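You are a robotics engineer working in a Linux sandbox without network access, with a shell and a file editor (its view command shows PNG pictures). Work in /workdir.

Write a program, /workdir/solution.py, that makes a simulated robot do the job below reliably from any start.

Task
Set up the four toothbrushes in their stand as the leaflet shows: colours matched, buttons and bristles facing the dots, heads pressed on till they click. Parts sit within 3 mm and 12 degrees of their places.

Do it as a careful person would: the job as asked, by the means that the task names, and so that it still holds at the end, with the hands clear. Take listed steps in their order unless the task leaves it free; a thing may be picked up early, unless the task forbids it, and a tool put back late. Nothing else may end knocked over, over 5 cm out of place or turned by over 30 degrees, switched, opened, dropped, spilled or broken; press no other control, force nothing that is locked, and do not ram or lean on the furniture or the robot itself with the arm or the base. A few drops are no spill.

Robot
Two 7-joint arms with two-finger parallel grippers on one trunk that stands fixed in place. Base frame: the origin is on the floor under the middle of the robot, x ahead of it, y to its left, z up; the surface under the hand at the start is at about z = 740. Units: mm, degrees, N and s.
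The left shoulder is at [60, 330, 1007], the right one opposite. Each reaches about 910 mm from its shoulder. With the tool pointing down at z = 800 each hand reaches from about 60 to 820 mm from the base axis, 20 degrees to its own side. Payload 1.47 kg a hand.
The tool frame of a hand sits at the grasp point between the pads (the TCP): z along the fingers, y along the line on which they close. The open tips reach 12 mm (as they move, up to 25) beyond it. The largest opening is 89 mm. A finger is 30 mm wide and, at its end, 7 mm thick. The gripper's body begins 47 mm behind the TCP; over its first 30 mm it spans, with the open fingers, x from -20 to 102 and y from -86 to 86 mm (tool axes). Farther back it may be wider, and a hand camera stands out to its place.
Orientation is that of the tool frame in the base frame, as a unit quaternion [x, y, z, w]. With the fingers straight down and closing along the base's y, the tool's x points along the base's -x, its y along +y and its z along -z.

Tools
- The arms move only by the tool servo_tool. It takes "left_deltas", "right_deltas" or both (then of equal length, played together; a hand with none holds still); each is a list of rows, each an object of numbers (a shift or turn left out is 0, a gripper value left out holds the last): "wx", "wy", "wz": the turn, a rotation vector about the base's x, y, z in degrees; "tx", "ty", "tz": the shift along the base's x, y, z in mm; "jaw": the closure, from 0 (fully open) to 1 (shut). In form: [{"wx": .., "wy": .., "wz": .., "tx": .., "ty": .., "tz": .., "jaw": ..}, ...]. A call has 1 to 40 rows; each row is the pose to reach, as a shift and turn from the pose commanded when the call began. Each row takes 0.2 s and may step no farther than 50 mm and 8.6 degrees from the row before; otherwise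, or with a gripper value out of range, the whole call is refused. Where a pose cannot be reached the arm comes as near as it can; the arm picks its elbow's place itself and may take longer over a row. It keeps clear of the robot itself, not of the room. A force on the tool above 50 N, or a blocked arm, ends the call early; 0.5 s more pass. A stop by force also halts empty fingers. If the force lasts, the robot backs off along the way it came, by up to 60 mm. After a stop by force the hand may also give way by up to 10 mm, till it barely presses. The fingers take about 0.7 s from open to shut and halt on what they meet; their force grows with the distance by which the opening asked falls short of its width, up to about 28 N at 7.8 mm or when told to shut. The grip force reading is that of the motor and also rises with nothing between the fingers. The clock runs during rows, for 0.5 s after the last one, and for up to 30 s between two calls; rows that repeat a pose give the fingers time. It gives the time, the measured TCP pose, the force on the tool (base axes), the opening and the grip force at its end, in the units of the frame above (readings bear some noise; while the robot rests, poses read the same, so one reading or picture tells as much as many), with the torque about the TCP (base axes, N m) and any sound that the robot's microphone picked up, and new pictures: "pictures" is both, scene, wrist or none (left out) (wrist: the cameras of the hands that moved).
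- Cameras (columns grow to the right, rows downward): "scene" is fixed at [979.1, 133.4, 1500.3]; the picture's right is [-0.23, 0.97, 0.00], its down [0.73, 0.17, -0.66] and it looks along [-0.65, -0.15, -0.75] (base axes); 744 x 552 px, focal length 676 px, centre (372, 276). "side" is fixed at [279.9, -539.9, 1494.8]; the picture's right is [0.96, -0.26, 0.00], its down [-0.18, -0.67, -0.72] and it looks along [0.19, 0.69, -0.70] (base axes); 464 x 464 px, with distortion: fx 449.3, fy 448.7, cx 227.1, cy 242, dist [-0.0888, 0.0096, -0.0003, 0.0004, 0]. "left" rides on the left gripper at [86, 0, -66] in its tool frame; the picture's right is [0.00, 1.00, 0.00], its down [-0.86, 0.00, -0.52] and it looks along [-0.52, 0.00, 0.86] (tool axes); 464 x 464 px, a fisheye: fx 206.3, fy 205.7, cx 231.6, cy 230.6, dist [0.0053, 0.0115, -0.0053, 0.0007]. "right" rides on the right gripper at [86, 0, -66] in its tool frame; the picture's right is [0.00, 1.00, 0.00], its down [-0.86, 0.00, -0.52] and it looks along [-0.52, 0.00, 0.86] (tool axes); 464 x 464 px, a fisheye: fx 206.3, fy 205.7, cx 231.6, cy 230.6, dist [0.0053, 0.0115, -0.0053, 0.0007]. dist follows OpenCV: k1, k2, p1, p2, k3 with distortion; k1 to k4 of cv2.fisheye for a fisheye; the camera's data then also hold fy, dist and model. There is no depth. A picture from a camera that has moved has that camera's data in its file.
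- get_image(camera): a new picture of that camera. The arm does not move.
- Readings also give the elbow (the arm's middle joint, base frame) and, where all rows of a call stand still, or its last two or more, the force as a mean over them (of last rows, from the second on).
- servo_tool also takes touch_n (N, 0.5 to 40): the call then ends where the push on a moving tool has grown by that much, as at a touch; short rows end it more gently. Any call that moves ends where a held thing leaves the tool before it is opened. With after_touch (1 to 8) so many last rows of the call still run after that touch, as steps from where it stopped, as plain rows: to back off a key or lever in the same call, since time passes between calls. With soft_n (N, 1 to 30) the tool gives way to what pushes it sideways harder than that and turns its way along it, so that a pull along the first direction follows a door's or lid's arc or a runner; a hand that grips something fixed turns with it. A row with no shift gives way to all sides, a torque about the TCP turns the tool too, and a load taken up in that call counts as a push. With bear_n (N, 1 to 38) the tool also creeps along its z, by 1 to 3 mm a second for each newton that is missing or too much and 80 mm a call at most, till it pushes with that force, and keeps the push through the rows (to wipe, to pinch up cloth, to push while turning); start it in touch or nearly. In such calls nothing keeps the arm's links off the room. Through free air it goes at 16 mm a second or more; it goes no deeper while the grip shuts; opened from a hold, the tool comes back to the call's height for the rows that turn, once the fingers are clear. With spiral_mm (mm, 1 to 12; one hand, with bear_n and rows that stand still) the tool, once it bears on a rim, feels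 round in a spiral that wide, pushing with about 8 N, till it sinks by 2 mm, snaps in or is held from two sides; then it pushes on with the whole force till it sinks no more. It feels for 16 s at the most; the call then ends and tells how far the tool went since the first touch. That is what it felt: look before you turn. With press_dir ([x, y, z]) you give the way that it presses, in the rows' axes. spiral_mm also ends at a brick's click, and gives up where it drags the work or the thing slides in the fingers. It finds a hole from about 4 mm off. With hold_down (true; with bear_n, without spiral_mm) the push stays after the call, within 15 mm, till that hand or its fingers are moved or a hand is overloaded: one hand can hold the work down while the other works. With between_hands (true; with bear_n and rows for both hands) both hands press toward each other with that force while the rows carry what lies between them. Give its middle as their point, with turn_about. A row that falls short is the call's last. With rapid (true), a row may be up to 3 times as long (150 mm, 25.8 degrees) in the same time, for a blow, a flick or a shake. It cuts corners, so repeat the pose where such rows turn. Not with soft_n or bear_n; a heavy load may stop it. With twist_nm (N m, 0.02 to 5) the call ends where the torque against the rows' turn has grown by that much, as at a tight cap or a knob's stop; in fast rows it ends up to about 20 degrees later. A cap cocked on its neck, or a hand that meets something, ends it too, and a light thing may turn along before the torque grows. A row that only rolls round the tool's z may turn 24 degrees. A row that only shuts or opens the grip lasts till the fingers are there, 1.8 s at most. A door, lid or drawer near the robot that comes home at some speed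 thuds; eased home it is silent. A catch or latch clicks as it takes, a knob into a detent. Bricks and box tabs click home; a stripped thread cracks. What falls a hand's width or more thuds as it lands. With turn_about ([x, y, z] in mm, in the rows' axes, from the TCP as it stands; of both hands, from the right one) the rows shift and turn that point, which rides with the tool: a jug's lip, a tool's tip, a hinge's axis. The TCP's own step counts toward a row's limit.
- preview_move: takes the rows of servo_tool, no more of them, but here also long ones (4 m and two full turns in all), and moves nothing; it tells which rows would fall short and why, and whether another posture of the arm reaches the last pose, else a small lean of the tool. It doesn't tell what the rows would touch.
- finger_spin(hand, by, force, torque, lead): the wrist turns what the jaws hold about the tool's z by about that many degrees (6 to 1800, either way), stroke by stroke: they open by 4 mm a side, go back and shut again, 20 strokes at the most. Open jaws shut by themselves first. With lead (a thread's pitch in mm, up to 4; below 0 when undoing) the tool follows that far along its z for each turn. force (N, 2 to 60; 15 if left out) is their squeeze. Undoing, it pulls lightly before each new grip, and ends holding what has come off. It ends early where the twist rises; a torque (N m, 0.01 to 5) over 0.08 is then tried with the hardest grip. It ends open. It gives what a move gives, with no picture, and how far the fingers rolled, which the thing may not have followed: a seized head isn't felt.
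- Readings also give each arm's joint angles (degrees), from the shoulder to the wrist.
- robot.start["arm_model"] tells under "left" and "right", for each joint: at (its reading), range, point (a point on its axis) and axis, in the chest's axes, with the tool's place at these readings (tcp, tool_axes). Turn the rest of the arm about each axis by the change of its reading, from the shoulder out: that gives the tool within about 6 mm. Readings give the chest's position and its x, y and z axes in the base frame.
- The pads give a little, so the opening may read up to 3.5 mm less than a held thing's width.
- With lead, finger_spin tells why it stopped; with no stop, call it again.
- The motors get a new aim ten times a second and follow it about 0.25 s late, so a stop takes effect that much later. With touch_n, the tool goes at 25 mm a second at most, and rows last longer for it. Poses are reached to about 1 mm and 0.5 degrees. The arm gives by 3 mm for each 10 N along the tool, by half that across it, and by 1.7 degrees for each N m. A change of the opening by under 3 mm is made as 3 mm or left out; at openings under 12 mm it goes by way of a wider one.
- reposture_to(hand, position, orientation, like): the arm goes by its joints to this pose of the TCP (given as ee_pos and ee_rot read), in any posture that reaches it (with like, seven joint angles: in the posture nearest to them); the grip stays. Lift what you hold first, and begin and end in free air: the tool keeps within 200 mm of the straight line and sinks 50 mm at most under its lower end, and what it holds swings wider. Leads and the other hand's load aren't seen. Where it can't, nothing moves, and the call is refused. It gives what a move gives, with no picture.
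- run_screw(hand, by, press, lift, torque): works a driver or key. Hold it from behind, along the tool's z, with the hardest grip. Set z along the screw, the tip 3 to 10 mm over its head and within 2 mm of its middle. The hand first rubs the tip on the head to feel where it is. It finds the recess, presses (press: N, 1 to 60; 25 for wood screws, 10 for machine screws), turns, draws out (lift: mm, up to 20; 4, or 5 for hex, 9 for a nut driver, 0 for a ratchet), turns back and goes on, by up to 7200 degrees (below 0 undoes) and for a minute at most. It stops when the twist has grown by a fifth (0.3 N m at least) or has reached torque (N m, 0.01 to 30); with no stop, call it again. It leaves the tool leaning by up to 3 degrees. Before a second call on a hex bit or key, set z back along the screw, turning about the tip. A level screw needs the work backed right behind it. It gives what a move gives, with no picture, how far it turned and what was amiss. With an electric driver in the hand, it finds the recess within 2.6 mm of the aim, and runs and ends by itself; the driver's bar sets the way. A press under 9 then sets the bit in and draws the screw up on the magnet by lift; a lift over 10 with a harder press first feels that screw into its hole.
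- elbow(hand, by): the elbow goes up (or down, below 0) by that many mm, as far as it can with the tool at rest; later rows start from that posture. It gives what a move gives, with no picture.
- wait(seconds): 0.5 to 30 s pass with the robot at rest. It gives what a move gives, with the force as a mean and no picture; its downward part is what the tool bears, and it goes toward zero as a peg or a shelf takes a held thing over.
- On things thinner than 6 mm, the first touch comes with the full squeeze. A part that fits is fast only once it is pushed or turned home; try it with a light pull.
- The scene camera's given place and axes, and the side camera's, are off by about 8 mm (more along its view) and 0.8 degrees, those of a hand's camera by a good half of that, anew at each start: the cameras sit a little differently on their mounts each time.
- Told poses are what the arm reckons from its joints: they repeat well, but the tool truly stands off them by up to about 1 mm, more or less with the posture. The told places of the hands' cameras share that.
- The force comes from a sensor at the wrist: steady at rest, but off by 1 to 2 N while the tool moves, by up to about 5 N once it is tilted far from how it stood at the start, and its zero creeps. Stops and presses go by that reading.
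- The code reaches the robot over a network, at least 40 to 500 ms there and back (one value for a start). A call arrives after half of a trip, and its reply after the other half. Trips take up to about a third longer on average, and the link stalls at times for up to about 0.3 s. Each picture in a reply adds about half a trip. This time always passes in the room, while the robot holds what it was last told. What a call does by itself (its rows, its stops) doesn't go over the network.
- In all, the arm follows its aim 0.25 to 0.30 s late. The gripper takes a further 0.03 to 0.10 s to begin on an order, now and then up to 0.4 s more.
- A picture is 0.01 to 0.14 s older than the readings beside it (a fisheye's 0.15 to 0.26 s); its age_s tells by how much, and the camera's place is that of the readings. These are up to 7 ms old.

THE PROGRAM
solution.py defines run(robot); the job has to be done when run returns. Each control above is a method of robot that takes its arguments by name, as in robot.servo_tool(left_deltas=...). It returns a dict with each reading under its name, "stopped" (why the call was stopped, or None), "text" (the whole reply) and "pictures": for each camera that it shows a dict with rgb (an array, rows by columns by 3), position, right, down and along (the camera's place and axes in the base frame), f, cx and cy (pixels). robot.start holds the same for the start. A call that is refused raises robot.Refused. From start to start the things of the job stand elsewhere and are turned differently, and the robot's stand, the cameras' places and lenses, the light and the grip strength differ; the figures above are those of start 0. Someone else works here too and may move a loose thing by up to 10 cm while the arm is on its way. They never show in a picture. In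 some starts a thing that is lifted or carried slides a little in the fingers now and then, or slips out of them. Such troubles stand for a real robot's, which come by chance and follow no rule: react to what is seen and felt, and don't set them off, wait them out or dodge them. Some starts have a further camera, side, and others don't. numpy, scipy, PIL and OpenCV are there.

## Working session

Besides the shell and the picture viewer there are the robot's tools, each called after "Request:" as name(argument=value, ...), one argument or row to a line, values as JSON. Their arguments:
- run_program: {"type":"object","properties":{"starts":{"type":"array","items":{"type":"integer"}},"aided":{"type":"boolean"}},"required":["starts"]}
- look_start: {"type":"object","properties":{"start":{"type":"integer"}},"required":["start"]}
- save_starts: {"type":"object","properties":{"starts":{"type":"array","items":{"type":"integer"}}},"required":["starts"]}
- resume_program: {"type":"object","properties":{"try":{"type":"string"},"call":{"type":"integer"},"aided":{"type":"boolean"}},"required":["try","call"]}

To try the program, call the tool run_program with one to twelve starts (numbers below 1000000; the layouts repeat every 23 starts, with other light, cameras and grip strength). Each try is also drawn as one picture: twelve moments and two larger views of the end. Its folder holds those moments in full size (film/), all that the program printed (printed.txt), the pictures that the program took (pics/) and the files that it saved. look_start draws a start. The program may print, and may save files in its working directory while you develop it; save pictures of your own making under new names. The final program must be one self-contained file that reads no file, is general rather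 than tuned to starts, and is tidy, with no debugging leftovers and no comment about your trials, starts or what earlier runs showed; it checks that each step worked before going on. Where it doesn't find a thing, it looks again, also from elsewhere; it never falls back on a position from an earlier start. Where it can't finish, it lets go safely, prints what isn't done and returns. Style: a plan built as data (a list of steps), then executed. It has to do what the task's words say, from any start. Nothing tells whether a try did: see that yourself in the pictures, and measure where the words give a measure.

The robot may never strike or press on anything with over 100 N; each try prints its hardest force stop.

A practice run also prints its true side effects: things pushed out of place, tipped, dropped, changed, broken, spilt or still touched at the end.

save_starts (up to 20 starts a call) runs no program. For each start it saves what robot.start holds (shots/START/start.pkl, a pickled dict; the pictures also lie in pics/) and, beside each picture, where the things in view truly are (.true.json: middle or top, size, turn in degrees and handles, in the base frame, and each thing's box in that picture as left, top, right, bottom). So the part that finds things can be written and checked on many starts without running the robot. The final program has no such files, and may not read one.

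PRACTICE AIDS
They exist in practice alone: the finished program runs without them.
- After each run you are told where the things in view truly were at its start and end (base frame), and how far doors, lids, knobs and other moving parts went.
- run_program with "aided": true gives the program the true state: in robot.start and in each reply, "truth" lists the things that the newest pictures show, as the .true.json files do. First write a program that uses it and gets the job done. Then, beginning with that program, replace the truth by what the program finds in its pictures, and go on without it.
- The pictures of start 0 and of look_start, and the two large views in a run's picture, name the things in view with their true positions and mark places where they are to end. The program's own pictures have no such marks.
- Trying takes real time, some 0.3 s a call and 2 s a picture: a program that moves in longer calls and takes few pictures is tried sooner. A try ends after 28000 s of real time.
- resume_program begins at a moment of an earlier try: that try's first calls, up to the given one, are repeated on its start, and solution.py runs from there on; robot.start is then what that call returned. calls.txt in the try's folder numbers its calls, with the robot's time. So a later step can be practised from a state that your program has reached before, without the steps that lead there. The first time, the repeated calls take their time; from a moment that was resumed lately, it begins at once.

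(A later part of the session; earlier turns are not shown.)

```bash
cd /workdir && cat src/c_vision.py src/d_search.py
```

```text
# ------------------------------------------------------------------------------------- pictures

FULL_GAP = 88.9


def tip_reach(gap):
    """How far the fingertips stand beyond the TCP at an opening."""
    return np.sqrt(55 ** 2 - (35.5 - (FULL_GAP - gap) / 2) ** 2) - 30


def gripper_boxes(gap):
    """The gripper as boxes (low corner, high corner) in the tool frame; the fingers come first."""
    half, tip = gap / 2, tip_reach(gap)
    finger = [((-15, half, tip - 12), (15, half + 7.8, tip)),
              ((-15, half, tip - 40), (15, half + 13.6, tip - 12)),
              ((-16, half + 3, tip - 52), (16, half + 23, tip - 36)),
              ((-17, min(half + 3, 12), -75), (17, half + 34, tip - 52))]
    mirrored = [((a[0], -b[1], a[2]), (b[0], -a[1], b[2])) for a, b in finger]
    body = [((-17, -half - 52, -75), (17, half + 52, -40)), ((-22, -54, -75), (38, 54, -47)), ((-42, -64, -250), (42, 64, -75)),
            ((-66, -24, -140), (-40, 24, -82)), ((38, -20, -100), (110, 20, -47))]
    return np.array(finger + mirrored + body, float)


def tool_pose(reading, side):
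    return pose(reading[side + '_ee_pos'], Rotation.from_quat(reading[side + '_ee_rot']).as_matrix())


def told_axes(picture):
    u, _, v = np.linalg.svd(np.c_[picture['right'], picture['down'], picture['along']])
    return u @ v


class Eye:
    """What is known of a hand's camera: its pose on the tool and its colour cast."""

    def __init__(self, start, side):
        picture = start['pictures'][side]
        self.side = side
        self.told = inv(tool_pose(start, side)) @ pose(picture['position'], told_axes(picture))
        self.mount = self.told.copy()
        self.gain = np.ones(3, np.float32)


class View:
    """One picture of a hand's fisheye camera."""

    def __init__(self, reading, eye):
        self.held = []                      # the outline of what the hand holds
        self.eye, self.picture = eye, reading['pictures'][eye.side]
        self.tool = pose(reading[eye.side + '_ee_pos'], told_axes(self.picture) @ eye.told[:3, :3].T)
        self.gap = reading[eye.side + '_finger_gap']
        self.size = self.picture['rgb'].shape[1::-1]

    @property
    def camera(self):
        return self.tool @ self.eye.mount

    @property
    def rgb(self):
        return self.picture['rgb'] * self.eye.gain

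    def project(self, points):
        camera, lens = self.camera, self.picture
        q = (np.asarray(points, float) - camera[:3, 3]) @ camera[:3, :3]
        radius = np.hypot(q[..., 0], q[..., 1]) + 1e-9
        angle = np.minimum(np.arctan2(radius, q[..., 2]), 1.5)
        scale = angle * np.polyval([*lens['dist'][::-1], 1], angle ** 2) / radius
        return q[..., :2] * scale[..., None] * (lens['f'], lens['fy']) + (lens['cx'], lens['cy'])

    def sample(self, image, points):
        """The image's values at points in the room; 0 outside the picture."""
        uv = self.project(points).astype(np.float32)
        flat = uv.reshape(-1, 2)
        flat = np.vstack([flat, np.zeros((-len(flat) % 256, 2), np.float32)]).reshape(-1, 256, 2)
        values = cv2.remap(image, flat, None, cv2.INTER_LINEAR).reshape(-1, *image.shape[2:])
        return values[:uv.size // 2].reshape(uv.shape[:-1] + image.shape[2:])

    def shade(self, mask, points):
        """Mark the outline of a convex body in a mask; its edges bend with the lens."""
        pairs = (points[:, None, None] + (points[None, :, None] - points[:, None, None])
                 * np.array([0, .25, .5])[:, None]).reshape(-1, 3) if len(points) < 12 else points
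        cv2.fillConvexPoly(mask, cv2.convexHull(np.round(self.project(pairs)).astype(np.int32)), 1)

    def free(self, hiding=()):
        """1 where the picture shows the room, 0 on the gripper, the rim and the hiding bodies."""
        mask = np.ones(self.size[::-1], np.uint8)
        cv2.circle(mask, (round(self.picture['cx']), round(self.picture['cy'])), min(self.size) // 2 - 6, 0, -1)
        mask[int(self.project(apply(self.tool, (38, 0, -45)))[1]):] = 1
        for low, high in gripper_boxes(self.gap)[:8]:
            self.shade(mask, apply(self.tool, box(*zip(low, high))))
        for points in hiding:
            self.shade(mask, points)
        return 1 - cv2.dilate(mask, np.ones((3, 3), np.uint8)).astype(np.float32)


def blur(image, sigma):
    return cv2.GaussianBlur(image, (0, 0), sigma)


def tinted(*colours, depth=1.0, slack=1.0):
    """A feature: how surely each pixel has one of the colours, from 0 to 1."""
    def feature(rgb):
        hue, saturation, value = cv2.split(cv2.cvtColor(blur(rgb, .6) / 255, cv2.COLOR_RGB2HSV))
        return np.max([ramp(abs(wrap(hue - centre)) / slack, width, .6 * width) * ramp(saturation / depth, low, high)
                       for centre, width, low, high in map(HUES.get, colours)], 0) * ramp(value, .05, .12)
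    return feature


def printed(*colours):
    """A feature for marks printed on white: their colours against the lightest that is near."""
    tint = tinted(*colours, depth=.55, slack=1.8)
    return lambda rgb: tint(255 * rgb / (cv2.dilate(blur(rgb, 1), np.ones((25, 25), np.uint8)) + 5))


def pale(rgb):
    """A feature: how far each pixel stands out white from what lies round it."""
    least = np.clip(rgb.min(-1), 0, 255).astype(np.uint8)
    return ramp(blur(least.astype(np.float32), .7) / (cv2.medianBlur(least, 31) + 5.), 1, 1.25)


# ------------------------------------------------------------- fitting a shape to the pictures

FINE = 5                                    # drawing resolution, in steps per pixel
Fit = namedtuple('Fit', 'pose spread match sharp')


class Patch:
    """The part of a view round a shape, and how a drawing of the shape compares with it."""

    def __init__(self, view, pieces, frame, feature, hiding, margin):
        self.view = view
        uv = view.project(apply(frame, outline(pieces)))
        self.low = np.clip(np.floor(uv.min(0)) - margin, 0, view.size).astype(int)
        high = np.clip(np.ceil(uv.max(0)) + margin, 0, view.size).astype(int)
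        window = np.s_[self.low[1]:high[1], self.low[0]:high[0]]
        rgb = view.rgb[window]
        self.free = view.free(hiding(view))[window] if hiding else np.ones(rgb.shape[:2], np.float32)
        self.light = rgb ** 2 / 300
        self.usable = self.free.sum() > 200 and min(self.free.shape) > 8
        if self.usable:
            self.colour = feature(rgb)
        self.pixels_per_mm = view.picture['f'] / norm(view.camera[:3, 3] - apply(frame, pieces[-1].points[0]))
        self.order = self.back_to_front(pieces, frame)

    def back_to_front(self, pieces, frame):
        sights = apply(inv(frame), self.view.camera[:3, 3]) - [piece.points.mean(0) for piece in pieces]
        facing = [0 if piece.facing is None else np.sign(sight @ piece.facing - .02)
                  for piece, sight in zip(pieces, unit(sights))]
        return np.lexsort((-norm(sights, axis=1), facing))

    def draw(self, pieces, frame, sigma):
        """The share of each label in each pixel, the background last."""
        height, width = self.free.shape
        canvas = np.zeros((height * FINE, width * FINE, 4), np.uint8)
        uv = self.view.project(apply(frame, outline(pieces)))
        uv = np.round(((uv - self.low + .5) * FINE - .5) * 16).astype(np.int32)
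        outlines = np.split(uv, np.cumsum([len(piece.points) for piece in pieces]))
        for index in self.order:
            ink = [255 * (label == pieces[index].label) for label in range(4)]
            cv2.fillConvexPoly(canvas, cv2.convexHull(outlines[index]), ink, shift=4)
        share = blur(cv2.resize(canvas, (width, height), interpolation=cv2.INTER_AREA) / np.float32(255), sigma)
        return np.dstack([share, 1 - share.sum(-1)])

    def compare(self, share, coarse):
        """Each label's local colour, the picture, and the weight of each pixel."""
        sigma = max(coarse, .01)
        weight = self.free * ramp(share[..., UNSURE], .25, .02)
        rgb = blur(self.light, sigma)
        colours = np.zeros(share.shape + (4,), np.float32)
        for label in range(5):
            pure = (weight * share[..., label] ** 4)[..., None]
            mean = (pure * rgb).sum((0, 1)) / (pure.sum() + 1e-6)
            local = blur(np.dstack([pure * rgb, pure]), 2 + coarse)
            colours[..., label, :3] = (local[..., :3] + 1e-3 * mean) / (local[..., 3:] + 1e-3)
        vivid = 250 if coarse else 0
        colours[..., COLOURED, 3] = vivid
        seen = np.dstack([rgb, vivid * blur(self.colour, sigma)])
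        expected = np.einsum('hwl,hwlc->hwc', share, colours)
        contrast = 2 * np.einsum('hwl,hwl->hw', share, ((colours - expected[:, :, None]) ** 2).sum(-1))
        contrast /= 1.02 - (share ** 2).sum(-1)
        error = seen - expected
        noise = 3 + .4 * expected[..., :3].sum(-1) + .015 * contrast + (.1 if coarse else .6) * (error ** 2).sum(-1)
        return colours, error, weight / noise / 12

    def equations(self, drawing, steps, coarse):
        """Normal equations for the unknowns of drawing(change) -> (pieces, frame)."""
        coarse, steps = coarse * self.pixels_per_mm, steps * (1 + coarse)
        sigma = np.hypot(.75, coarse)
        colours, error, weight = self.compare(self.draw(*drawing(0 * steps), sigma), coarse)
        slopes = []
        for step in np.diag(steps):
            change = self.draw(*drawing(step), sigma) - self.draw(*drawing(-step), sigma)
            slopes.append(np.einsum('hwl,hwlc->hwc', change, colours).ravel() / (2 * step.sum()))
        slopes = np.array(slopes)
        weighted = slopes * np.repeat(weight.ravel(), 4)
        return weighted @ slopes.T, weighted @ error.ravel()

    def misfit(self, pieces, frame):
        """How much of the picture a drawing leaves unexplained."""
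        self.order = self.back_to_front(pieces, frame)
        error = self.compare(self.draw(pieces, frame, .9), .5)[1]
        return (self.free * np.log1p((error ** 2).sum(-1) / 1500)).sum()

    def agreement(self, pieces, frame):
        """Counts of pixels, each with its total: coloured as drawn, coloured just outside the
        drawing, and along the outline with the step in brightness that the drawing has."""
        share = self.draw(pieces, frame, .75)
        weight = self.free * (1 - share[..., UNSURE])
        inside = weight * share[..., COLOURED] ** 2
        fringe = weight * (blur(share[..., COLOURED], 2.5) > .1) * (share[..., COLOURED] < .1)
        drawn, seen = np.gradient(share[..., -1]), np.gradient(np.log(blur(self.light, .5) + 10), axis=(0, 1))
        edge = weight * np.hypot(*drawn)
        across = norm(drawn[0][..., None] * seen[0] + drawn[1][..., None] * seen[1], axis=-1) / (np.hypot(*drawn) + 1e-6)
        sharp = ramp(across / (np.hypot(*norm(seen, axis=-1)) + .04), .4, .7)
        return [((total * hit).sum(), total.sum()) for total, hit in
                ((inside, self.colour), (fringe, self.colour), (edge, sharp))]


def fit(pieces, feature, guess, views, doubt, hiding=lambda view: (), stages=(2, 2, 1, .5, 0, 0, 0, 0), pivot=pose()):
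    """The pose near a guess at which a drawing of the pieces best explains the views.

    doubt gives the guess's uncertainty as three shifts and three turns of the frame pivot, which
    rides on the shape; what has 0 stays fixed. stages are the blurs, in mm, to work through.
    match tells how well the colours agree and sharp how much of the outline shows, up to 1.
    """
    doubt = np.array(doubt, float)
    loose = doubt > 0

    def moved(values):
        change = np.zeros(6)
        change[loose] = values
        return guess @ pivot @ pose(change[:3]) @ turn(change[3:]) @ inv(pivot)

    patches = [Patch(view, pieces, guess, feature, hiding, 10 + 5 * stages[0]) for view in views]
    patches = [patch for patch in patches if patch.usable]
    extent = np.abs(apply(inv(pivot), outline(pieces))).max(0)
    levers = np.array([max(extent[1:]), max(extent[::2]), max(extent[:2])])
    steps = np.r_[.4, .4, .4, np.degrees(.5 / levers)][loose]
    values = np.zeros(loose.sum())
    for coarse in stages:
        information, pull = np.diag(doubt[loose] ** -2), -values / doubt[loose] ** 2
        for patch in patches:
            more = patch.equations(lambda step: (pieces, moved(values + step)), steps, coarse)
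            information, pull = information + more[0], pull + more[1]
        values = values + 1.3 * np.linalg.solve(information, pull)
    spread = np.zeros(6)
    spread[loose] = np.sqrt(np.diag(inv(information)))
    hits, totals = sum((np.array(patch.agreement(pieces, moved(values))) for patch in patches), np.zeros((3, 2))).T
    coloured, spill, sharp = hits / (totals + 5)
    return Fit(moved(values), spread, coloured - spill, sharp)


def best_spin(pieces, feature, frame, views, hiding):
    """The pose spun about its axis to where a drawing of the pieces best explains the views."""
    patches = [Patch(view, pieces, frame, feature, hiding, 24) for view in views]
    return min((frame @ turn(Z * spin) for spin in range(0, 360, 15)),
               key=lambda spun: sum(patch.misfit(pieces, spun) for patch in patches if patch.usable))

# ------------------------------------------------------------------- searching the work surface

class Evidence:
    """How strongly a set of views, taken together, shows a feature at points in the room."""

    def __init__(self, views, feature, hiding=lambda view: ()):
        self.layers = []
        for view in views:
            free = view.free(hiding(view))
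            self.layers.append((view, np.dstack([feature(view.rgb) * free, free]).astype(np.float32)))

    def at(self, points):
        total = sum(view.sample(layer, points) for view, layer in self.layers)
        return total[..., 0] / np.maximum(total[..., 1], min(2, len(self.layers)))

    def on(self, frames, probes):
        """The feature at the probe points of each of many frames."""
        return self.at(np.einsum('nij,pj->npi', frames[:, :3, :3], probes) + frames[:, None, :3, 3])


def level_grid(zone, height, step):
    xs, ys = np.meshgrid(np.arange(*zone[0], step), np.arange(*zone[1], step))
    return np.dstack([xs, ys, np.full(xs.shape, height)])


def spots(evidence, zone, height, radius, count):
    """The places on a level where the feature makes a spot of about that radius."""
    grid = level_grid(zone, height, 2)
    value = evidence.at(grid)
    value = blur(value, radius / 4) - blur(value, radius)
    peaks = (value >= cv2.dilate(value, np.ones((7, 7), np.uint8))) & (value > .02)
    return grid[peaks][np.argsort(-value[peaks])[:count]]


def spread_round(points, attitudes, step):
    """Frames at each point, in each attitude, turned about the vertical in steps."""
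    turned = np.array([turn(Z * yaw) @ attitude for yaw in range(0, 360, step) for attitude in attitudes])
    frames = np.tile(turned, (len(points), 1, 1))
    frames[:, :3, 3] += np.repeat(points, len(turned), 0)
    return frames


def search_stand(views, zone, height, hiding=lambda view: ()):
    """The stand's rough pose and the colours of its dots, or None unless all four dots show."""
    tints = [Evidence(views, printed(colour), hiding) for colour in COLOURS]
    seeds = np.vstack([spots(tint, zone, height, 7, 10) for tint in tints[:3]])
    if not len(seeds):
        return None
    frames = spread_round(seeds, [pose(-mark) for mark in DOTS], 2)
    around = (DOTS[:, None] + [(0, 14, 0), (0, -14, 0), (-11, 0, 0)]).reshape(-1, 3)
    votes = np.array([tint.on(frames, DOTS) - tint.on(frames, around).reshape(-1, 4, 3).mean(-1) for tint in tints])
    orders = np.array(list(itertools.permutations(range(4))))
    votes = votes.transpose(1, 0, 2)[:, orders, range(4)]
    light = Evidence(views, lambda rgb: rgb.min(-1))
    between = light.on(frames, (HOLES[1:] + HOLES[:-1]) / 2).mean(1) + 1
    holes = ramp(light.on(frames, HOLES) / between[:, None], .95, .75).mean(1)
    score = votes.mean(-1) + .5 * holes[:, None]
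    best, order = np.unravel_index(score.argmax(), score.shape)
    if votes[best, order].min() < .2 or score.max() < .7:
        return None
    return frames[best], [COLOURS[index] for index in orders[order]]


def candidates(part, views, zone, places, hiding):
    """Likely poses of a part, best first. places lists levels, each with the attitudes on it."""
    tint = Evidence(views, part.feature, hiding)
    white = Evidence(views, pale, hiding) if isinstance(part, Head) else None
    found = []
    for level, attitudes in places:
        height = level + np.mean([apply(attitude, part.key)[2] for attitude in attitudes])
        seeds = spots(tint, zone, height, part.spot, 12)
        seeds[:, 2] = level
        for seed in seeds:
            frames = spread_round(seed[None], attitudes, 10)
            score = tint.on(frames, part.inside).mean(1) - np.max([tint.on(frames, p).mean(1) for p in part.outside], 0)
            if white:
                body = white.on(frames, on_axis(range(4, 75, 6))).mean(1) - white.on(frames, ovals((10, 40), 16)).mean(1)
                score = np.sqrt(max(score.max(), 0)) * (.5 + body)
            found.append((score.max(), frames[score.argmax()]))
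    kept = []
    for score, frame in sorted(found, key=lambda item: -item[0]):
        if score > .1 and all(norm(apply(frame, part.key) - apply(other, part.key)) > 15 for _, other in kept):
            kept.append((score, frame))
    return kept


def best_views(frame, part, views, hiding, count=3):
    """The views that show the most of a part at a pose, and the largest."""
    points, coloured = apply(frame, part.balls[:, :3]), apply(frame, part.inside)

    def worth(view):
        shown = view.sample(view.free(hiding(view)), points).mean()
        colour = view.sample(part.feature(view.rgb).astype(np.float32), coloured).mean()
        return shown * (.3 + colour) / norm(view.camera[:3, 3] - points.mean(0))
    return sorted(views, key=worth)[-count:]


def identify(part, guess, views, hiding):
    """A part's fit from a rough place and any spin."""
    views = best_views(guess, part, views, hiding, 6)
    standing = lean_of(guess) < 45
    doubt = np.array((3, 3, 0, 0, 0, 0) if standing else (1, 4, 6, 10, 1, 0))
    frame = fit(part.body, part.feature, guess, views[-3:], doubt, hiding, part.stages, pose(Z * part.middle)).pose
    if part.keyed:
        frame = best_spin(part.pieces, part.feature, frame, views, hiding)
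    doubt = doubt / 2 + (0, 0, .5, 0, 0, 8 * part.keyed)
    return fit(part.pieces, part.feature, frame, views[-3:], doubt, hiding, (1, .5, 0, 0), pose(Z * part.middle))
```

```bash
cd /workdir && cat src/e_calib.py src/f_plan.py
```

```text
# ------------------------------------------------------------------ calibrating a hand's camera

def dot_sightings(view, stand, colours):
    """Where a view shows the middles of the dots: (colour, pixel) pairs."""
    sightings = []
    for mark, colour in zip(DOTS, colours):
        guess = stand @ pose(mark)
        if view.sample(view.free(), apply(guess, oval(0, 11))).min() > .9:
            found = fit([Piece(COLOURED, oval(0, DOT_RADIUS))], printed(colour),
                        guess, [view], (5, 5, 0, 0, 0, 0))
            if found.match > .5:
                sightings.append((colour, view.project(found.pose[:3, 3])))
    return sightings


def finger_sightings(view):
    """Where a view shows the two fingertips: (point in the room, pixel) pairs."""
    def dark(rgb):
        value = blur(rgb.max(-1), .6)
        return ramp(value / np.percentile(value, 85), .6, .35)

    sightings = []
    for side in (1, -1):
        finger = [Piece(COLOURED, box((-30, 0), (2.2 * side, 7.75 * side), (-36, 0))),
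                  Piece(COLOURED, box((-29.4, -.6), (0, 3 * side), (-36, -1.65))),
                  Piece(COLOURED, box((-24.15, -5.85), (7 * side, 13.6 * side), (-36, -12))),
                  Piece(UNSURE, box((0, 1), (-14 * side, 24 * side), (-50, -23)), X),
                  Piece(UNSURE, box((-31, 0), (-side, 20 * side), (-50, -32)), X)]
        tip = view.tool @ pose((15, side * view.gap / 2, tip_reach(view.gap)))
        found = fit(finger, dark, tip, [view], (0, 6, 8, 0, 0, 0), hiding=None, stages=(4, 4, 3, 2, 1, .5, 0, 0, 0))
        if found.match > .7:
            sightings.append((tip[:3, 3], view.project(found.pose[:3, 3])))
    return sightings


def calibrate(eye, views, stand, colours, zone):
    """Find the camera's pose on the tool and its colour cast from views of the stand's dots.

    Gives the stand's pose, or None if the views don't agree on it.
    """
    def errors(values):
        eye.mount = eye.told @ pose(values[:3]) @ turn(values[3:6])
        place = stand @ upright(values[6:9], values[9])
        misses = [(view.project(apply(place, mark)) - pixel) / .4 for view, mark, pixel in dots]
        misses += [(view.project(tip) - pixel) / .3 for view, tip, pixel in tips]
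        return np.r_[np.ravel(misses), values[:3] / 6, values[3:6], values[6:] / 30]

    values = np.zeros(10)
    rough = [search_stand([view], zone, stand[2, 3]) for view in views]
    for _ in range(2):
        tips = [(view, *sighting) for view in views for sighting in finger_sightings(view)]
        dots = [(view, DOTS[colours.index(colour)], pixel) for view, found in zip(views, rough) if found
                for colour, pixel in dot_sightings(view, *found)]
        values = least_squares(errors, values, loss='soft_l1').x
        misses = abs(errors(values))
        rough = [(stand @ upright(values[6:9], values[9]), colours)] * len(views)
    if len(dots) < 12 or len(tips) < 4 or np.median(misses) > 1:
        return None
    stand = rough[0][0]
    white = np.median([view.sample(view.rgb, apply(stand, mark - 14 * X + 20 * Y)) for view, mark, _ in dots], 0)
    eye.gain *= white.mean() / white
    return stand


# ---------------------------------------------------------------------------- reach and free room

UPPER_ARM, FOREARM, FOREARM_BEND, WRIST_BACK, WRIST_ASIDE = 297.7, 351.2, 12.75, 247, 76
TIP = 25                                    # how far nearly shut fingers reach beyond the TCP


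def posture(tools, shoulder):
    """The arm's stretch and its wrist's bend, twist and roll at tool poses, with the elbow up."""
    x, y, z, tcp = np.moveaxis(tools[..., :3, :], -1, 0)
    flange = forearm = tcp - WRIST_BACK * z - shoulder
    for _ in range(4):
        aside = unit(dot(forearm, z)[..., None] * z - forearm)
        wrist = flange + WRIST_ASIDE * aside
        stretch, along, left = norm(wrist, axis=-1), unit(wrist), unit(np.cross(Z, wrist))
        cosine = (FOREARM ** 2 + stretch ** 2 - UPPER_ARM ** 2) / (2 * FOREARM * stretch)
        drop = (np.arccos(np.clip(cosine, -1, 1)) + np.radians(FOREARM_BEND))[..., None]
        forearm = along * np.cos(drop) - np.cross(along, left) * np.sin(drop)
    bend, twist = np.degrees(np.arccos(np.clip([dot(forearm, z), dot(unit(np.cross(forearm, z)), left)], -1, 1)))
    roll = np.degrees(np.arctan2(dot(aside, y) * np.sign(shoulder[1]), dot(aside, x))) % 360
    return stretch, bend, twist, roll


def strain(tools, arm, rolling=True):
    """How near tool poses come to the arm's limits: 0 at ease, 1 at a limit."""
    stretch, bend, twist, roll = posture(tools, arm.shoulder)
    return np.max([0 * roll, (stretch - 570) / 60, (340 - stretch) / 60, (50 - bend) / 25, (bend - 125) / 25,
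                   (twist - 50) / 40, rolling * (abs(roll - 165) - 125) / 30], 0)


def placed(frame, balls):
    """Balls (x, y, z, radius) carried along by a frame."""
    return np.c_[apply(frame, balls[:, :3]), balls[:, 3]]


class Room:
    """What the gripper has to keep clear of: balls, a floor, and a slope that rises beyond far."""

    def __init__(self, balls, floor, far):
        self.balls, self.floor, self.far = balls, floor, far

    def clearance(self, tools, gap, load=None):
        """The least distance of the gripper and its load (balls) from things, and from the floor."""
        boxes = gripper_boxes(gap)
        tcps = tools[:, :3, 3]
        balls = self.balls[norm(self.balls[:, None, :2] - tcps[:, :2], axis=-1).min(1) < 220]
        balls = np.vstack([balls, (0, 0, 0, 0)])
        local = ((balls[:, :3] - tcps[:, None]) @ tools[:, :3, :3]).astype(np.float32)
        apart = [norm(local - np.clip(local, low, high), axis=-1) for low, high in boxes.astype(np.float32)]
        own = np.c_[np.vstack([box(*zip(*corners)) for corners in boxes]), np.zeros(8 * len(boxes))]
        if load is not None:
            apart += [norm(local - ball[:3], axis=-1) - ball[3] for ball in load]
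            own = np.vstack([own, load])
        points = own[:, :3] @ tools[:, :3, :3].transpose(0, 2, 1) + tcps[:, None]
        height = points[..., 2] - self.floor
        slope = .8 * (self.far - points[..., 0]) + .6 * height - own[:, 3]
        return np.minimum((np.min(apart, 0) - balls[:, 3]).min(1), slope.min(1)), (height - own[:, 3]).min(1)


# ------------------------------------------------------------------------------ choosing grasps

SPINS = np.arange(0, 360, 15)
TILTS = np.arange(-56, 57, 8)
# tool: its pose in the part's frame; goal: where the part goes; final: whether that is its seat
Grasp = namedtuple('Grasp', 'cost arm spin hold tool goal final')


@functools.cache
def holds(kind):
    """The ways to hold a part, as tool poses before any spin about its axis, and their costs.

    The pads stay parallel to the axis. The fingers' end crosses it at an edge height, so far
    off the middle of their width, and the tool may tilt about the line on which they close.
    """
    tools, costs = [], []
    for tilt, (rank, edge), offset in itertools.product(TILTS, enumerate(kind.edges), (0, -6, 6)):
        edge += kind.edge_rise * abs(tilt)
        tools.append(pose(Z * edge) @ turn(Y * tilt) @ turn(X * 180) @ pose((offset, 0, -TIP)))
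        costs.append(abs(tilt) / 12 + (tilt / 24) ** 4 + abs(offset) / 6 + .6 * rank)
    return np.array(tools), np.array(costs)


def stances(part, frame, arm, room, gap):
    """The cost of each spin and hold for a hand that comes straight down on a part's pose."""
    shapes, costs = holds(type(part))
    tools = frame @ np.array([turn(Z * spin) for spin in SPINS])[:, None] @ shapes
    effort = np.maximum(strain(tools, arm), strain(pose(Z * part.rise) @ tools, arm))
    possible = (effort < 1) & (abs(tools[..., 2, 1]) < .2) & (tools[..., 2, 2] < -.5)
    cost = np.full(effort.shape, np.inf)
    if possible.any():
        things, floor = room.clearance(tools[possible], gap)
        cost[possible] = np.where((things > 1) & (floor > .5), 16 * ramp(things, 15, 0) ** 3 + ramp(floor, 3, 0), np.inf)
    return cost + 4 * effort ** 2 + costs


def best_grasp(part, goal, taking, giving, final=True):
    """The cheapest grasp, from each arm's stances at the part and at its goal."""
    apart = abs(wrap(SPINS[:, None] - SPINS))
    pairing = np.where((apart == 0) & (SPINS % part.spin_step == 0), 0, np.inf) if part.keyed else apart / 180
    grasps = []
    for arm in taking:
        cost = taking[arm][:, None] + giving[arm] + pairing[..., None]
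        take, give, hold = np.unravel_index(cost.argmin(), cost.shape)
        grasps.append(Grasp(cost.min(), arm, take, hold, turn(Z * SPINS[take]) @ holds(type(part))[0][hold],
                            goal @ turn(Z * (SPINS[give] - SPINS[take])), final))
    return min(grasps, key=lambda grasp: grasp.cost)


def choose_grasp(part, taking, seat, arms, room, rests):
    """The grasp by which a part gets to its seat, given the stances in which it can be taken.

    Where no single grasp serves, it leads to one of the resting places, turned as needed.
    """
    giving = {arm: stances(part, seat, arm, room, part.release) for arm in arms}
    best = best_grasp(part, seat, taking, giving)
    for rest in rests() if best.cost > 60 else ():
        passing = {arm: stances(part, rest, arm, room, part.opening) for arm in arms}
        for index, spin in enumerate(SPINS if part.keyed else [0]):
            turned = {arm: np.roll(cost, -index, 0) for arm, cost in passing.items()}
            first = best_grasp(part, rest @ turn(Z * spin), taking, turned, final=False)
            cost = first.cost + best_grasp(part, seat, turned, giving).cost + 20
            if cost < best.cost:
                best = first._replace(cost=cost)
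    if np.isinf(best.cost):
        raise Mishap(f'no grasp brings the {part} to its place')
    return best


# -------------------------------------------------------------------------------- choosing ways

DOWN = turn(Y * 180)


def as_stance(tool):
    """A tool pose as position, swing away from straight down (two numbers) and heading."""
    axis = np.cross(-Z, tool[:3, 2])
    swing = unit(axis) * np.degrees(np.arccos(np.clip(-tool[2, 2], -1, 1)))
    return np.r_[tool[:3, 3], swing[:2], yaw_of(turn(-swing) @ tool @ DOWN)]


def as_tools(stances):
    tools = np.tile(np.eye(4), (len(stances), 1, 1))
    swing = Rotation.from_rotvec(np.c_[stances[:, 3:5], 0 * stances[:, 5]], degrees=True)
    heading = Rotation.from_rotvec(np.outer(stances[:, 5], Z), degrees=True)
    tools[:, :3, :3], tools[:, :3, 3] = (swing * heading).as_matrix() @ DOWN[:3, :3], stances[:, :3]
    return tools


def through(corners, stride):
    """Tool poses along straight legs between stances, a stride or 8 degrees apart at most."""
    legs = []
    for first, last in zip(corners, corners[1:]):
        change = last - first
        count = np.ceil(max(norm(change[:3]) / stride, (norm(change[3:5]) + abs(change[5])) / 8, 1e-3))
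        legs.append(np.linspace(first, last, int(count) + 1)[1:])
    return as_tools(np.vstack(legs))


def choose_way(arm, goal, room, gap, load):
    """Corners of the lowest clear way to a tool pose: up, across and down.

    High up the arm reaches less far, so the tool may have to swing outward on the way.
    """
    first, last = as_stance(arm.aim), as_stance(goal)

    def raised(stance, height, ease):
        outward = unit(np.cross(stance[:3] - arm.shoulder, Z))
        return np.r_[stance[:2], max(height, stance[2]), stance[3:5] + ease * outward[:2], stance[5]]

    def fault(corners):
        tools = through(corners, 20)
        effort = strain(tools, arm, rolling=False).max()
        if effort > allowed:
            return 1000 + effort
        things, floor = room.clearance(tools, gap, load)
        return max(0, margin - np.minimum(things, floor - 10).min())

    ends = np.array([arm.aim, goal])
    allowed = max(1.15, strain(ends, arm, rolling=False).max() + .05)
    things, floor = room.clearance(ends, gap, load)
    margin = min(22, things.min() - 1, floor.min() - 11)
    unwinding = arm.sign * (posture(goal, arm.shoulder)[3] - arm.roll)
    last[5] = first[5] + unwinding + wrap(last[5] - first[5] - unwinding)
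    best = np.inf, None
    for rise, ease in sorted(itertools.product(range(0, 260, 20), (0, 12, 24, 36)), key=lambda way: way[0] + 3 * way[1]):
        height = min(first[2], last[2]) + rise
        corners = [first, raised(first, height, ease), raised(last, height, ease), last]
        best = min(best, (fault(corners), corners), key=lambda item: item[0])
        if best[0] == 0:
            break
    return best
```

```bash
cd /workdir && cat src/g_arm.py src/h_scene.py
```

```text
# ---------------------------------------------------------------------------------------- an arm

ARM_STIFFNESS = 1.3                         # N for each mm by which the aim lies beyond the tool
TOOL_GIVE = .03                             # mm for each N that the readings don't show


class Arm:
    """Moves one arm and keeps track of its readings and of what it holds."""

    def __init__(self, robot, side):
        self.robot, self.side, self.eye = robot, side, Eye(robot.start, side)
        self.shoulder = np.add(robot.start['chest position'], robot.start['arm_model'][side]['point'][1])
        self.sign = np.sign(self.shoulder[1])
        self.home = upright((400, 430 * self.sign, 1060), 70 * self.sign) @ DOWN
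        self.load = self.grip = None        # the part in the hand, and its pose in the tool frame
        self.clicked = False
        self.read(robot.start)
        self.aim = self.tool

    def read(self, reading):
        self.reading, self.tool = reading, tool_pose(reading, self.side)
        self.gap, self.force = reading[self.side + '_finger_gap'], np.array(reading[self.side + '_wrist_force'])
        self.roll = reading[self.side + '_joint angles'][6] + 180
        self.clicked |= any(sound in str(reading.get('heard')) for sound in ('snap', 'click'))

    def rows(self, tools, gap=None):
        jaw = {} if gap is None else dict(jaw=float(np.clip(1 - gap / FULL_GAP, 0, 1)))
        changes = [np.r_[tool[:3, 3] - self.aim[:3, 3], rotvec(tool @ inv(self.aim))] for tool in tools]
        return [dict(zip(('tx', 'ty', 'tz', 'wx', 'wy', 'wz'), change.tolist()), **jaw) for change in changes]

    def follow(self, tools, gap=None, rest=0, look=False, touch=None):
        """Pass through tool poses and rest for some rows. Tells whether a touch ended the move."""
        tools = [*tools] + [tools[-1]] * rest
        while tools:
            count = 40 if sum(norm(rotvec(b @ inv(a))) for a, b in zip([self.aim] + tools, tools)) < 170 else 20
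            batch, tools = tools[:count], tools[count:]
            options = {self.side + '_deltas': self.rows(batch, gap)}
            if touch:
                options['touch_n'] = touch
            if look and not tools:
                options['pictures'] = 'wrist'
            self.read(self.robot.servo_tool(**options))
            stopped = self.reading['stopped']
            self.aim = self.tool if stopped else batch[-1]
            if self.load and self.gap < .5 * self.load.width:
                raise Mishap(f'the {self.load} has left the fingers')
            if stopped and not touch:
                raise Mishap(f'the {self.side} arm was stopped')
            if stopped:
                return True
        return False

    def move(self, goal, stride=30, **options):
        """Go straight to a nearby pose."""
        first, last = as_stance(self.aim), as_stance(goal)
        last[5] = first[5] + wrap(last[5] - first[5])
        return self.follow(through([first, last], stride), **options)

    def shift(self, change, **options):
        return self.move(pose(change) @ self.aim, **options)

    def travel(self, goal, room, gap=None, look=False):
        """Go to a pose by a clear way."""
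        load = placed(self.grip, self.load.balls) if self.load else None
        corners = choose_way(self, goal, room, max(self.gap, gap or 0), load)[1]
        legs = [through(leg, 42) for leg in zip(corners, corners[1:]) if norm(leg[1] - leg[0]) > .01]
        self.follow([tool for leg in legs for tool in (*leg, leg[-1])] + [goal], gap, rest=2 * look, look=look)
        if differ(self.tool, goal, 6, 3):
            raise Mishap(f'the {self.side} arm fell short')
        return self.view() if look else None

    def view(self):
        return View(self.reading, self.eye)

    def look(self):
        self.follow([self.aim], look=True)
        return self.view()

    @property
    def held(self):
        """The pose of the part in the hand."""
        return self.tool @ self.grip

    def home_in(self, goal, heights):
        """Come down in stages over a pose of the held part, making up for the arm's lag.

        The last stage is the only one that should end at a touch. Tells whether one did.
        """
        lag = (self.aim - self.tool)[:3, 3] * (1, 1, 0)
        for height in heights:
            if self.move(pose(lag + Z * height) @ goal @ inv(self.grip), stride=3, touch=3):
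                return True
            lag = lag + (goal - self.held)[:3, 3] * (.8, .8, 0)
        return False

    def press(self, limit, depth):
        """Push the held part straight down till it clicks, meets that force or has gone that deep."""
        start, idle, self.clicked = self.tool, self.force[2] - 3, False
        drift = np.zeros(3)
        while not self.clicked and self.force[2] - idle < limit and start[2, 3] - self.tool[2, 3] < depth:
            step = np.clip((limit + 2 - self.force[2] + idle) / ARM_STIFFNESS, 1, 4)
            error = (start - self.tool)[:3, 3] * (1, 1, 0)
            drift = .7 * drift + .4 * error
            self.shift(error * .8 + drift - Z * step, stride=2)
        self.move(pose(Z * max(0, self.force[2] - idle) * TOOL_GIVE) @ pose(self.tool[:3, 3], self.aim[:3, :3]), stride=6)

    def vantage(self, point, roll, offset, room):
        """A reachable, clear pose that has a point at about that offset in the tool frame."""
        outward = unit((point - self.shoulder) * (1, 1, 0))
        facing = upright(point, np.degrees(np.arctan2(outward[1], outward[0])) + roll * self.sign) @ DOWN
        tool = facing @ pose(np.multiply(offset, (-1, -self.sign, -1)))
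        shifts = sorted(itertools.product(range(-200, 400, 20), range(0, 160, 20)), key=lambda s: abs(s[0]) + s[1])
        tools = np.array([pose(Z * up - outward * back) @ tool for back, up in shifts])
        good = (strain(tools, self) < .9) & (room.clearance(tools, FULL_GAP)[0] > 25)
        return tools[good.argmax()]

# ----------------------------------------------------------------------------- what stands where

ZONE = ((280, 900), (-460, 460))            # the part of the table that is searched, in x and y
TABLE = 740                                 # its rough height


class Scene:
    """The stand and the parts, as last seen. A part in a hand, or a lost one, has no pose."""

    def __init__(self, stand, colours):
        self.stand, self.colours = stand, colours
        self.board = stand[2, 3] - STAND_SIZE[2]
        self.parts = [kind(colour) for kind in (Handle, Ring) for colour in colours] + [Head('teal') for _ in colours]
        self.supplied = np.zeros((0, 4))    # balls for the pegs that the parts stood on
        self.far = 0                        # beyond this, the leaflet may stand

    def known(self, *but):
        return [part for part in self.parts if part.pose is not None and part not in but]

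    def in_slot(self, slot, kind=Part):
        return [part for part in self.parts if part.slot == slot and isinstance(part, kind)]

    def room(self, *but):
        balls = np.vstack([placed(self.stand, STAND_BALLS)] + [placed(p.pose, p.balls) for p in self.known(*but)])
        self.far = max(self.far, balls[:, 0].max() + 35)
        return Room(balls, self.board, self.far)

    def seat(self, part, slot):
        """The pose in which a part belongs: in a hole, or on the handle that stands there."""
        seat = self.stand @ pose(HOLES[slot] + Z * part.seat)
        if not isinstance(part, Handle):
            top = part.seat + part.rim - Handle.seat
            seat[:3, 3] = apply(self.in_slot(slot, Handle)[0].pose, Z * top) - Z * part.rim
        return seat

    def rests(self, part):
        """Free places on the board, amid the other things, where a part can be set down."""
        balls = np.vstack([self.room(part).balls, self.supplied])
        grid = level_grid(ZONE, self.board, 15).reshape(-1, 3)
        border = cv2.convexHull(self.supplied[:, :2].astype(np.float32))
        grid = grid[[cv2.pointPolygonTest(border, tuple(point[:2]), True) > 0 for point in grid]]
        free = (norm(grid[:, None, :2] - balls[:, :2], axis=-1) - balls[:, 3]).min(1)
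        rests = []
        for point in grid[np.argsort(-free)][:max(1, (free > 30).sum())]:
            if all(norm(point - rest[:3, 3]) > 70 for rest in rests):
                rests.append(pose(point))
        return rests[:5]

    def hiding(self, point, *but, stand=True):
        """For each view, the bodies that may hide a point; with no point, all of them."""
        bodies = [apply(part.pose, outline(part.pieces)) for part in self.known(*but)]
        bodies += [apply(self.stand, block) for block in STAND_BLOCKS if stand]

        def nearer(view):
            eye = view.camera[:2, 3]
            reach = np.inf if point is None else norm(point[:2] - eye)
            return [body for body in bodies if norm(body.mean(0)[:2] - eye) < reach] + view.held
        return nearer

    def find(self, part, views, fallen):
        """Search the views for a part: as it is supplied, or wherever it may have come to lie."""
        standing = [resting(part.key, pose(), 0)]
        places = [(self.board + part.perch, standing)]
        if fallen:
            places += [(level, attitudes) for level in (self.board, self.board - BOARD_HEIGHT)
                       for attitudes in (standing, part.lying)]
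        hiding = self.hiding(None, part, stand=isinstance(part, Ring))
        for _, guess in candidates(part, views, ZONE, places, hiding)[:4]:
            found = identify(part, guess, views, self.hiding(guess[:3, 3], part))
            taken = any(norm(apply(found.pose, part.key) - apply(other.pose, other.key)) < 12 for other in self.known(part))
            if found.match > part.least_match and not taken:
                part.pose, part.views = found.pose, best_views(found.pose, part, views, hiding, 3)
                return True
        return False

    def measure(self, part, views, first=False):
        """Refine a loose part's pose from close by. Tells whether it is there."""
        hiding = self.hiding(apply(part.pose, part.key), part, stand=part.pose[2, 3] < self.board + 9)
        pivot, guess = pose(Z * part.middle), part.pose
        standing = lean_of(guess) < 45
        doubt = np.array((2, 2, .7, 0, 0, 6 * part.keyed) if standing else (1, 2, 3, 4, 2, 10 * part.keyed))
        if first:
            guess = fit(part.body, part.feature, guess, views, doubt * (2, 2, 0, 1, 1, 0), hiding, part.stages, pivot).pose
            if part.keyed:
                guess = best_spin(part.pieces, part.feature, guess, views + part.views, hiding)
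        found = fit(part.pieces, part.feature, guess, views, doubt, hiding, (1, .5, 0, 0, 0), pivot)
        there = part.shows(found)
        part.pose = found.pose if there else None
        return there

    def measure_stand(self, views):
        """Refine the stand's pose from close by. Tells whether it is there."""
        found = fit(STAND_TOP, printed(*COLOURS), self.stand, views, (2, 2, .7, 0, 0, 1),
                    self.hiding(None, stand=False), (2, 1, .5, 0, 0, 0))
        there = found.match > .4 and not differ(found.pose, self.stand, 6, 3)
        if there:
            self.place_stand(found.pose)
        return there

    def place_stand(self, stand):
        for part in self.known():
            if part.slot is not None:
                part.pose = stand @ inv(self.stand) @ part.pose
        self.stand = stand

    def measure_handle(self, slot, views):
        """Refine the pose of the top of a handle in the stand. Tells whether it is there."""
        handle = self.in_slot(slot, Handle)[0]
        pieces = RINGED_HANDLE if self.in_slot(slot, Ring) else SEATED_HANDLE
        hiding = self.hiding(handle.pose[:3, 3], *self.in_slot(slot), stand=False)
        found = fit(pieces, handle.feature, handle.pose, views, (2, 2, .7, .5, .5, 3), hiding,
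                    (1.5, 1, .5, 0, 0, 0), pose(Z * COLLAR_TOP))
        there = handle.shows(found) and not differ(found.pose, handle.pose, 8, 15)
        if there:
            handle.pose = found.pose
        return there

    def measure_seated(self, part, slot, views):
        """Refine the pose of a part that has just been let go. Tells whether it is in its place."""
        pieces = SEATED_HANDLE if isinstance(part, Handle) else part.pieces
        seat = self.seat(part, slot)
        if isinstance(part, Ring):
            collar = seat[:3, 3] + Z * 4 + 6 * unit((views[0].camera - seat)[:3, 3] * (1, 1, 0))
            part.pose = seat
            return Evidence(views, part.feature).at(collar[None])[0] > .5
        hiding = self.hiding(seat[:3, 3], part, *self.in_slot(slot), stand=False)
        pivot = pose(Z * part.middle)
        found = fit(pieces, part.feature, part.pose, views, (1.5, 1.5, .7, .5, .5, 5), hiding, (1, .5, 0, 0), pivot)
        part.pose = found.pose if part.shows(found) else None
        return part.shows(found) and not differ(found.pose @ pivot, seat @ pivot, 4, 10)
```

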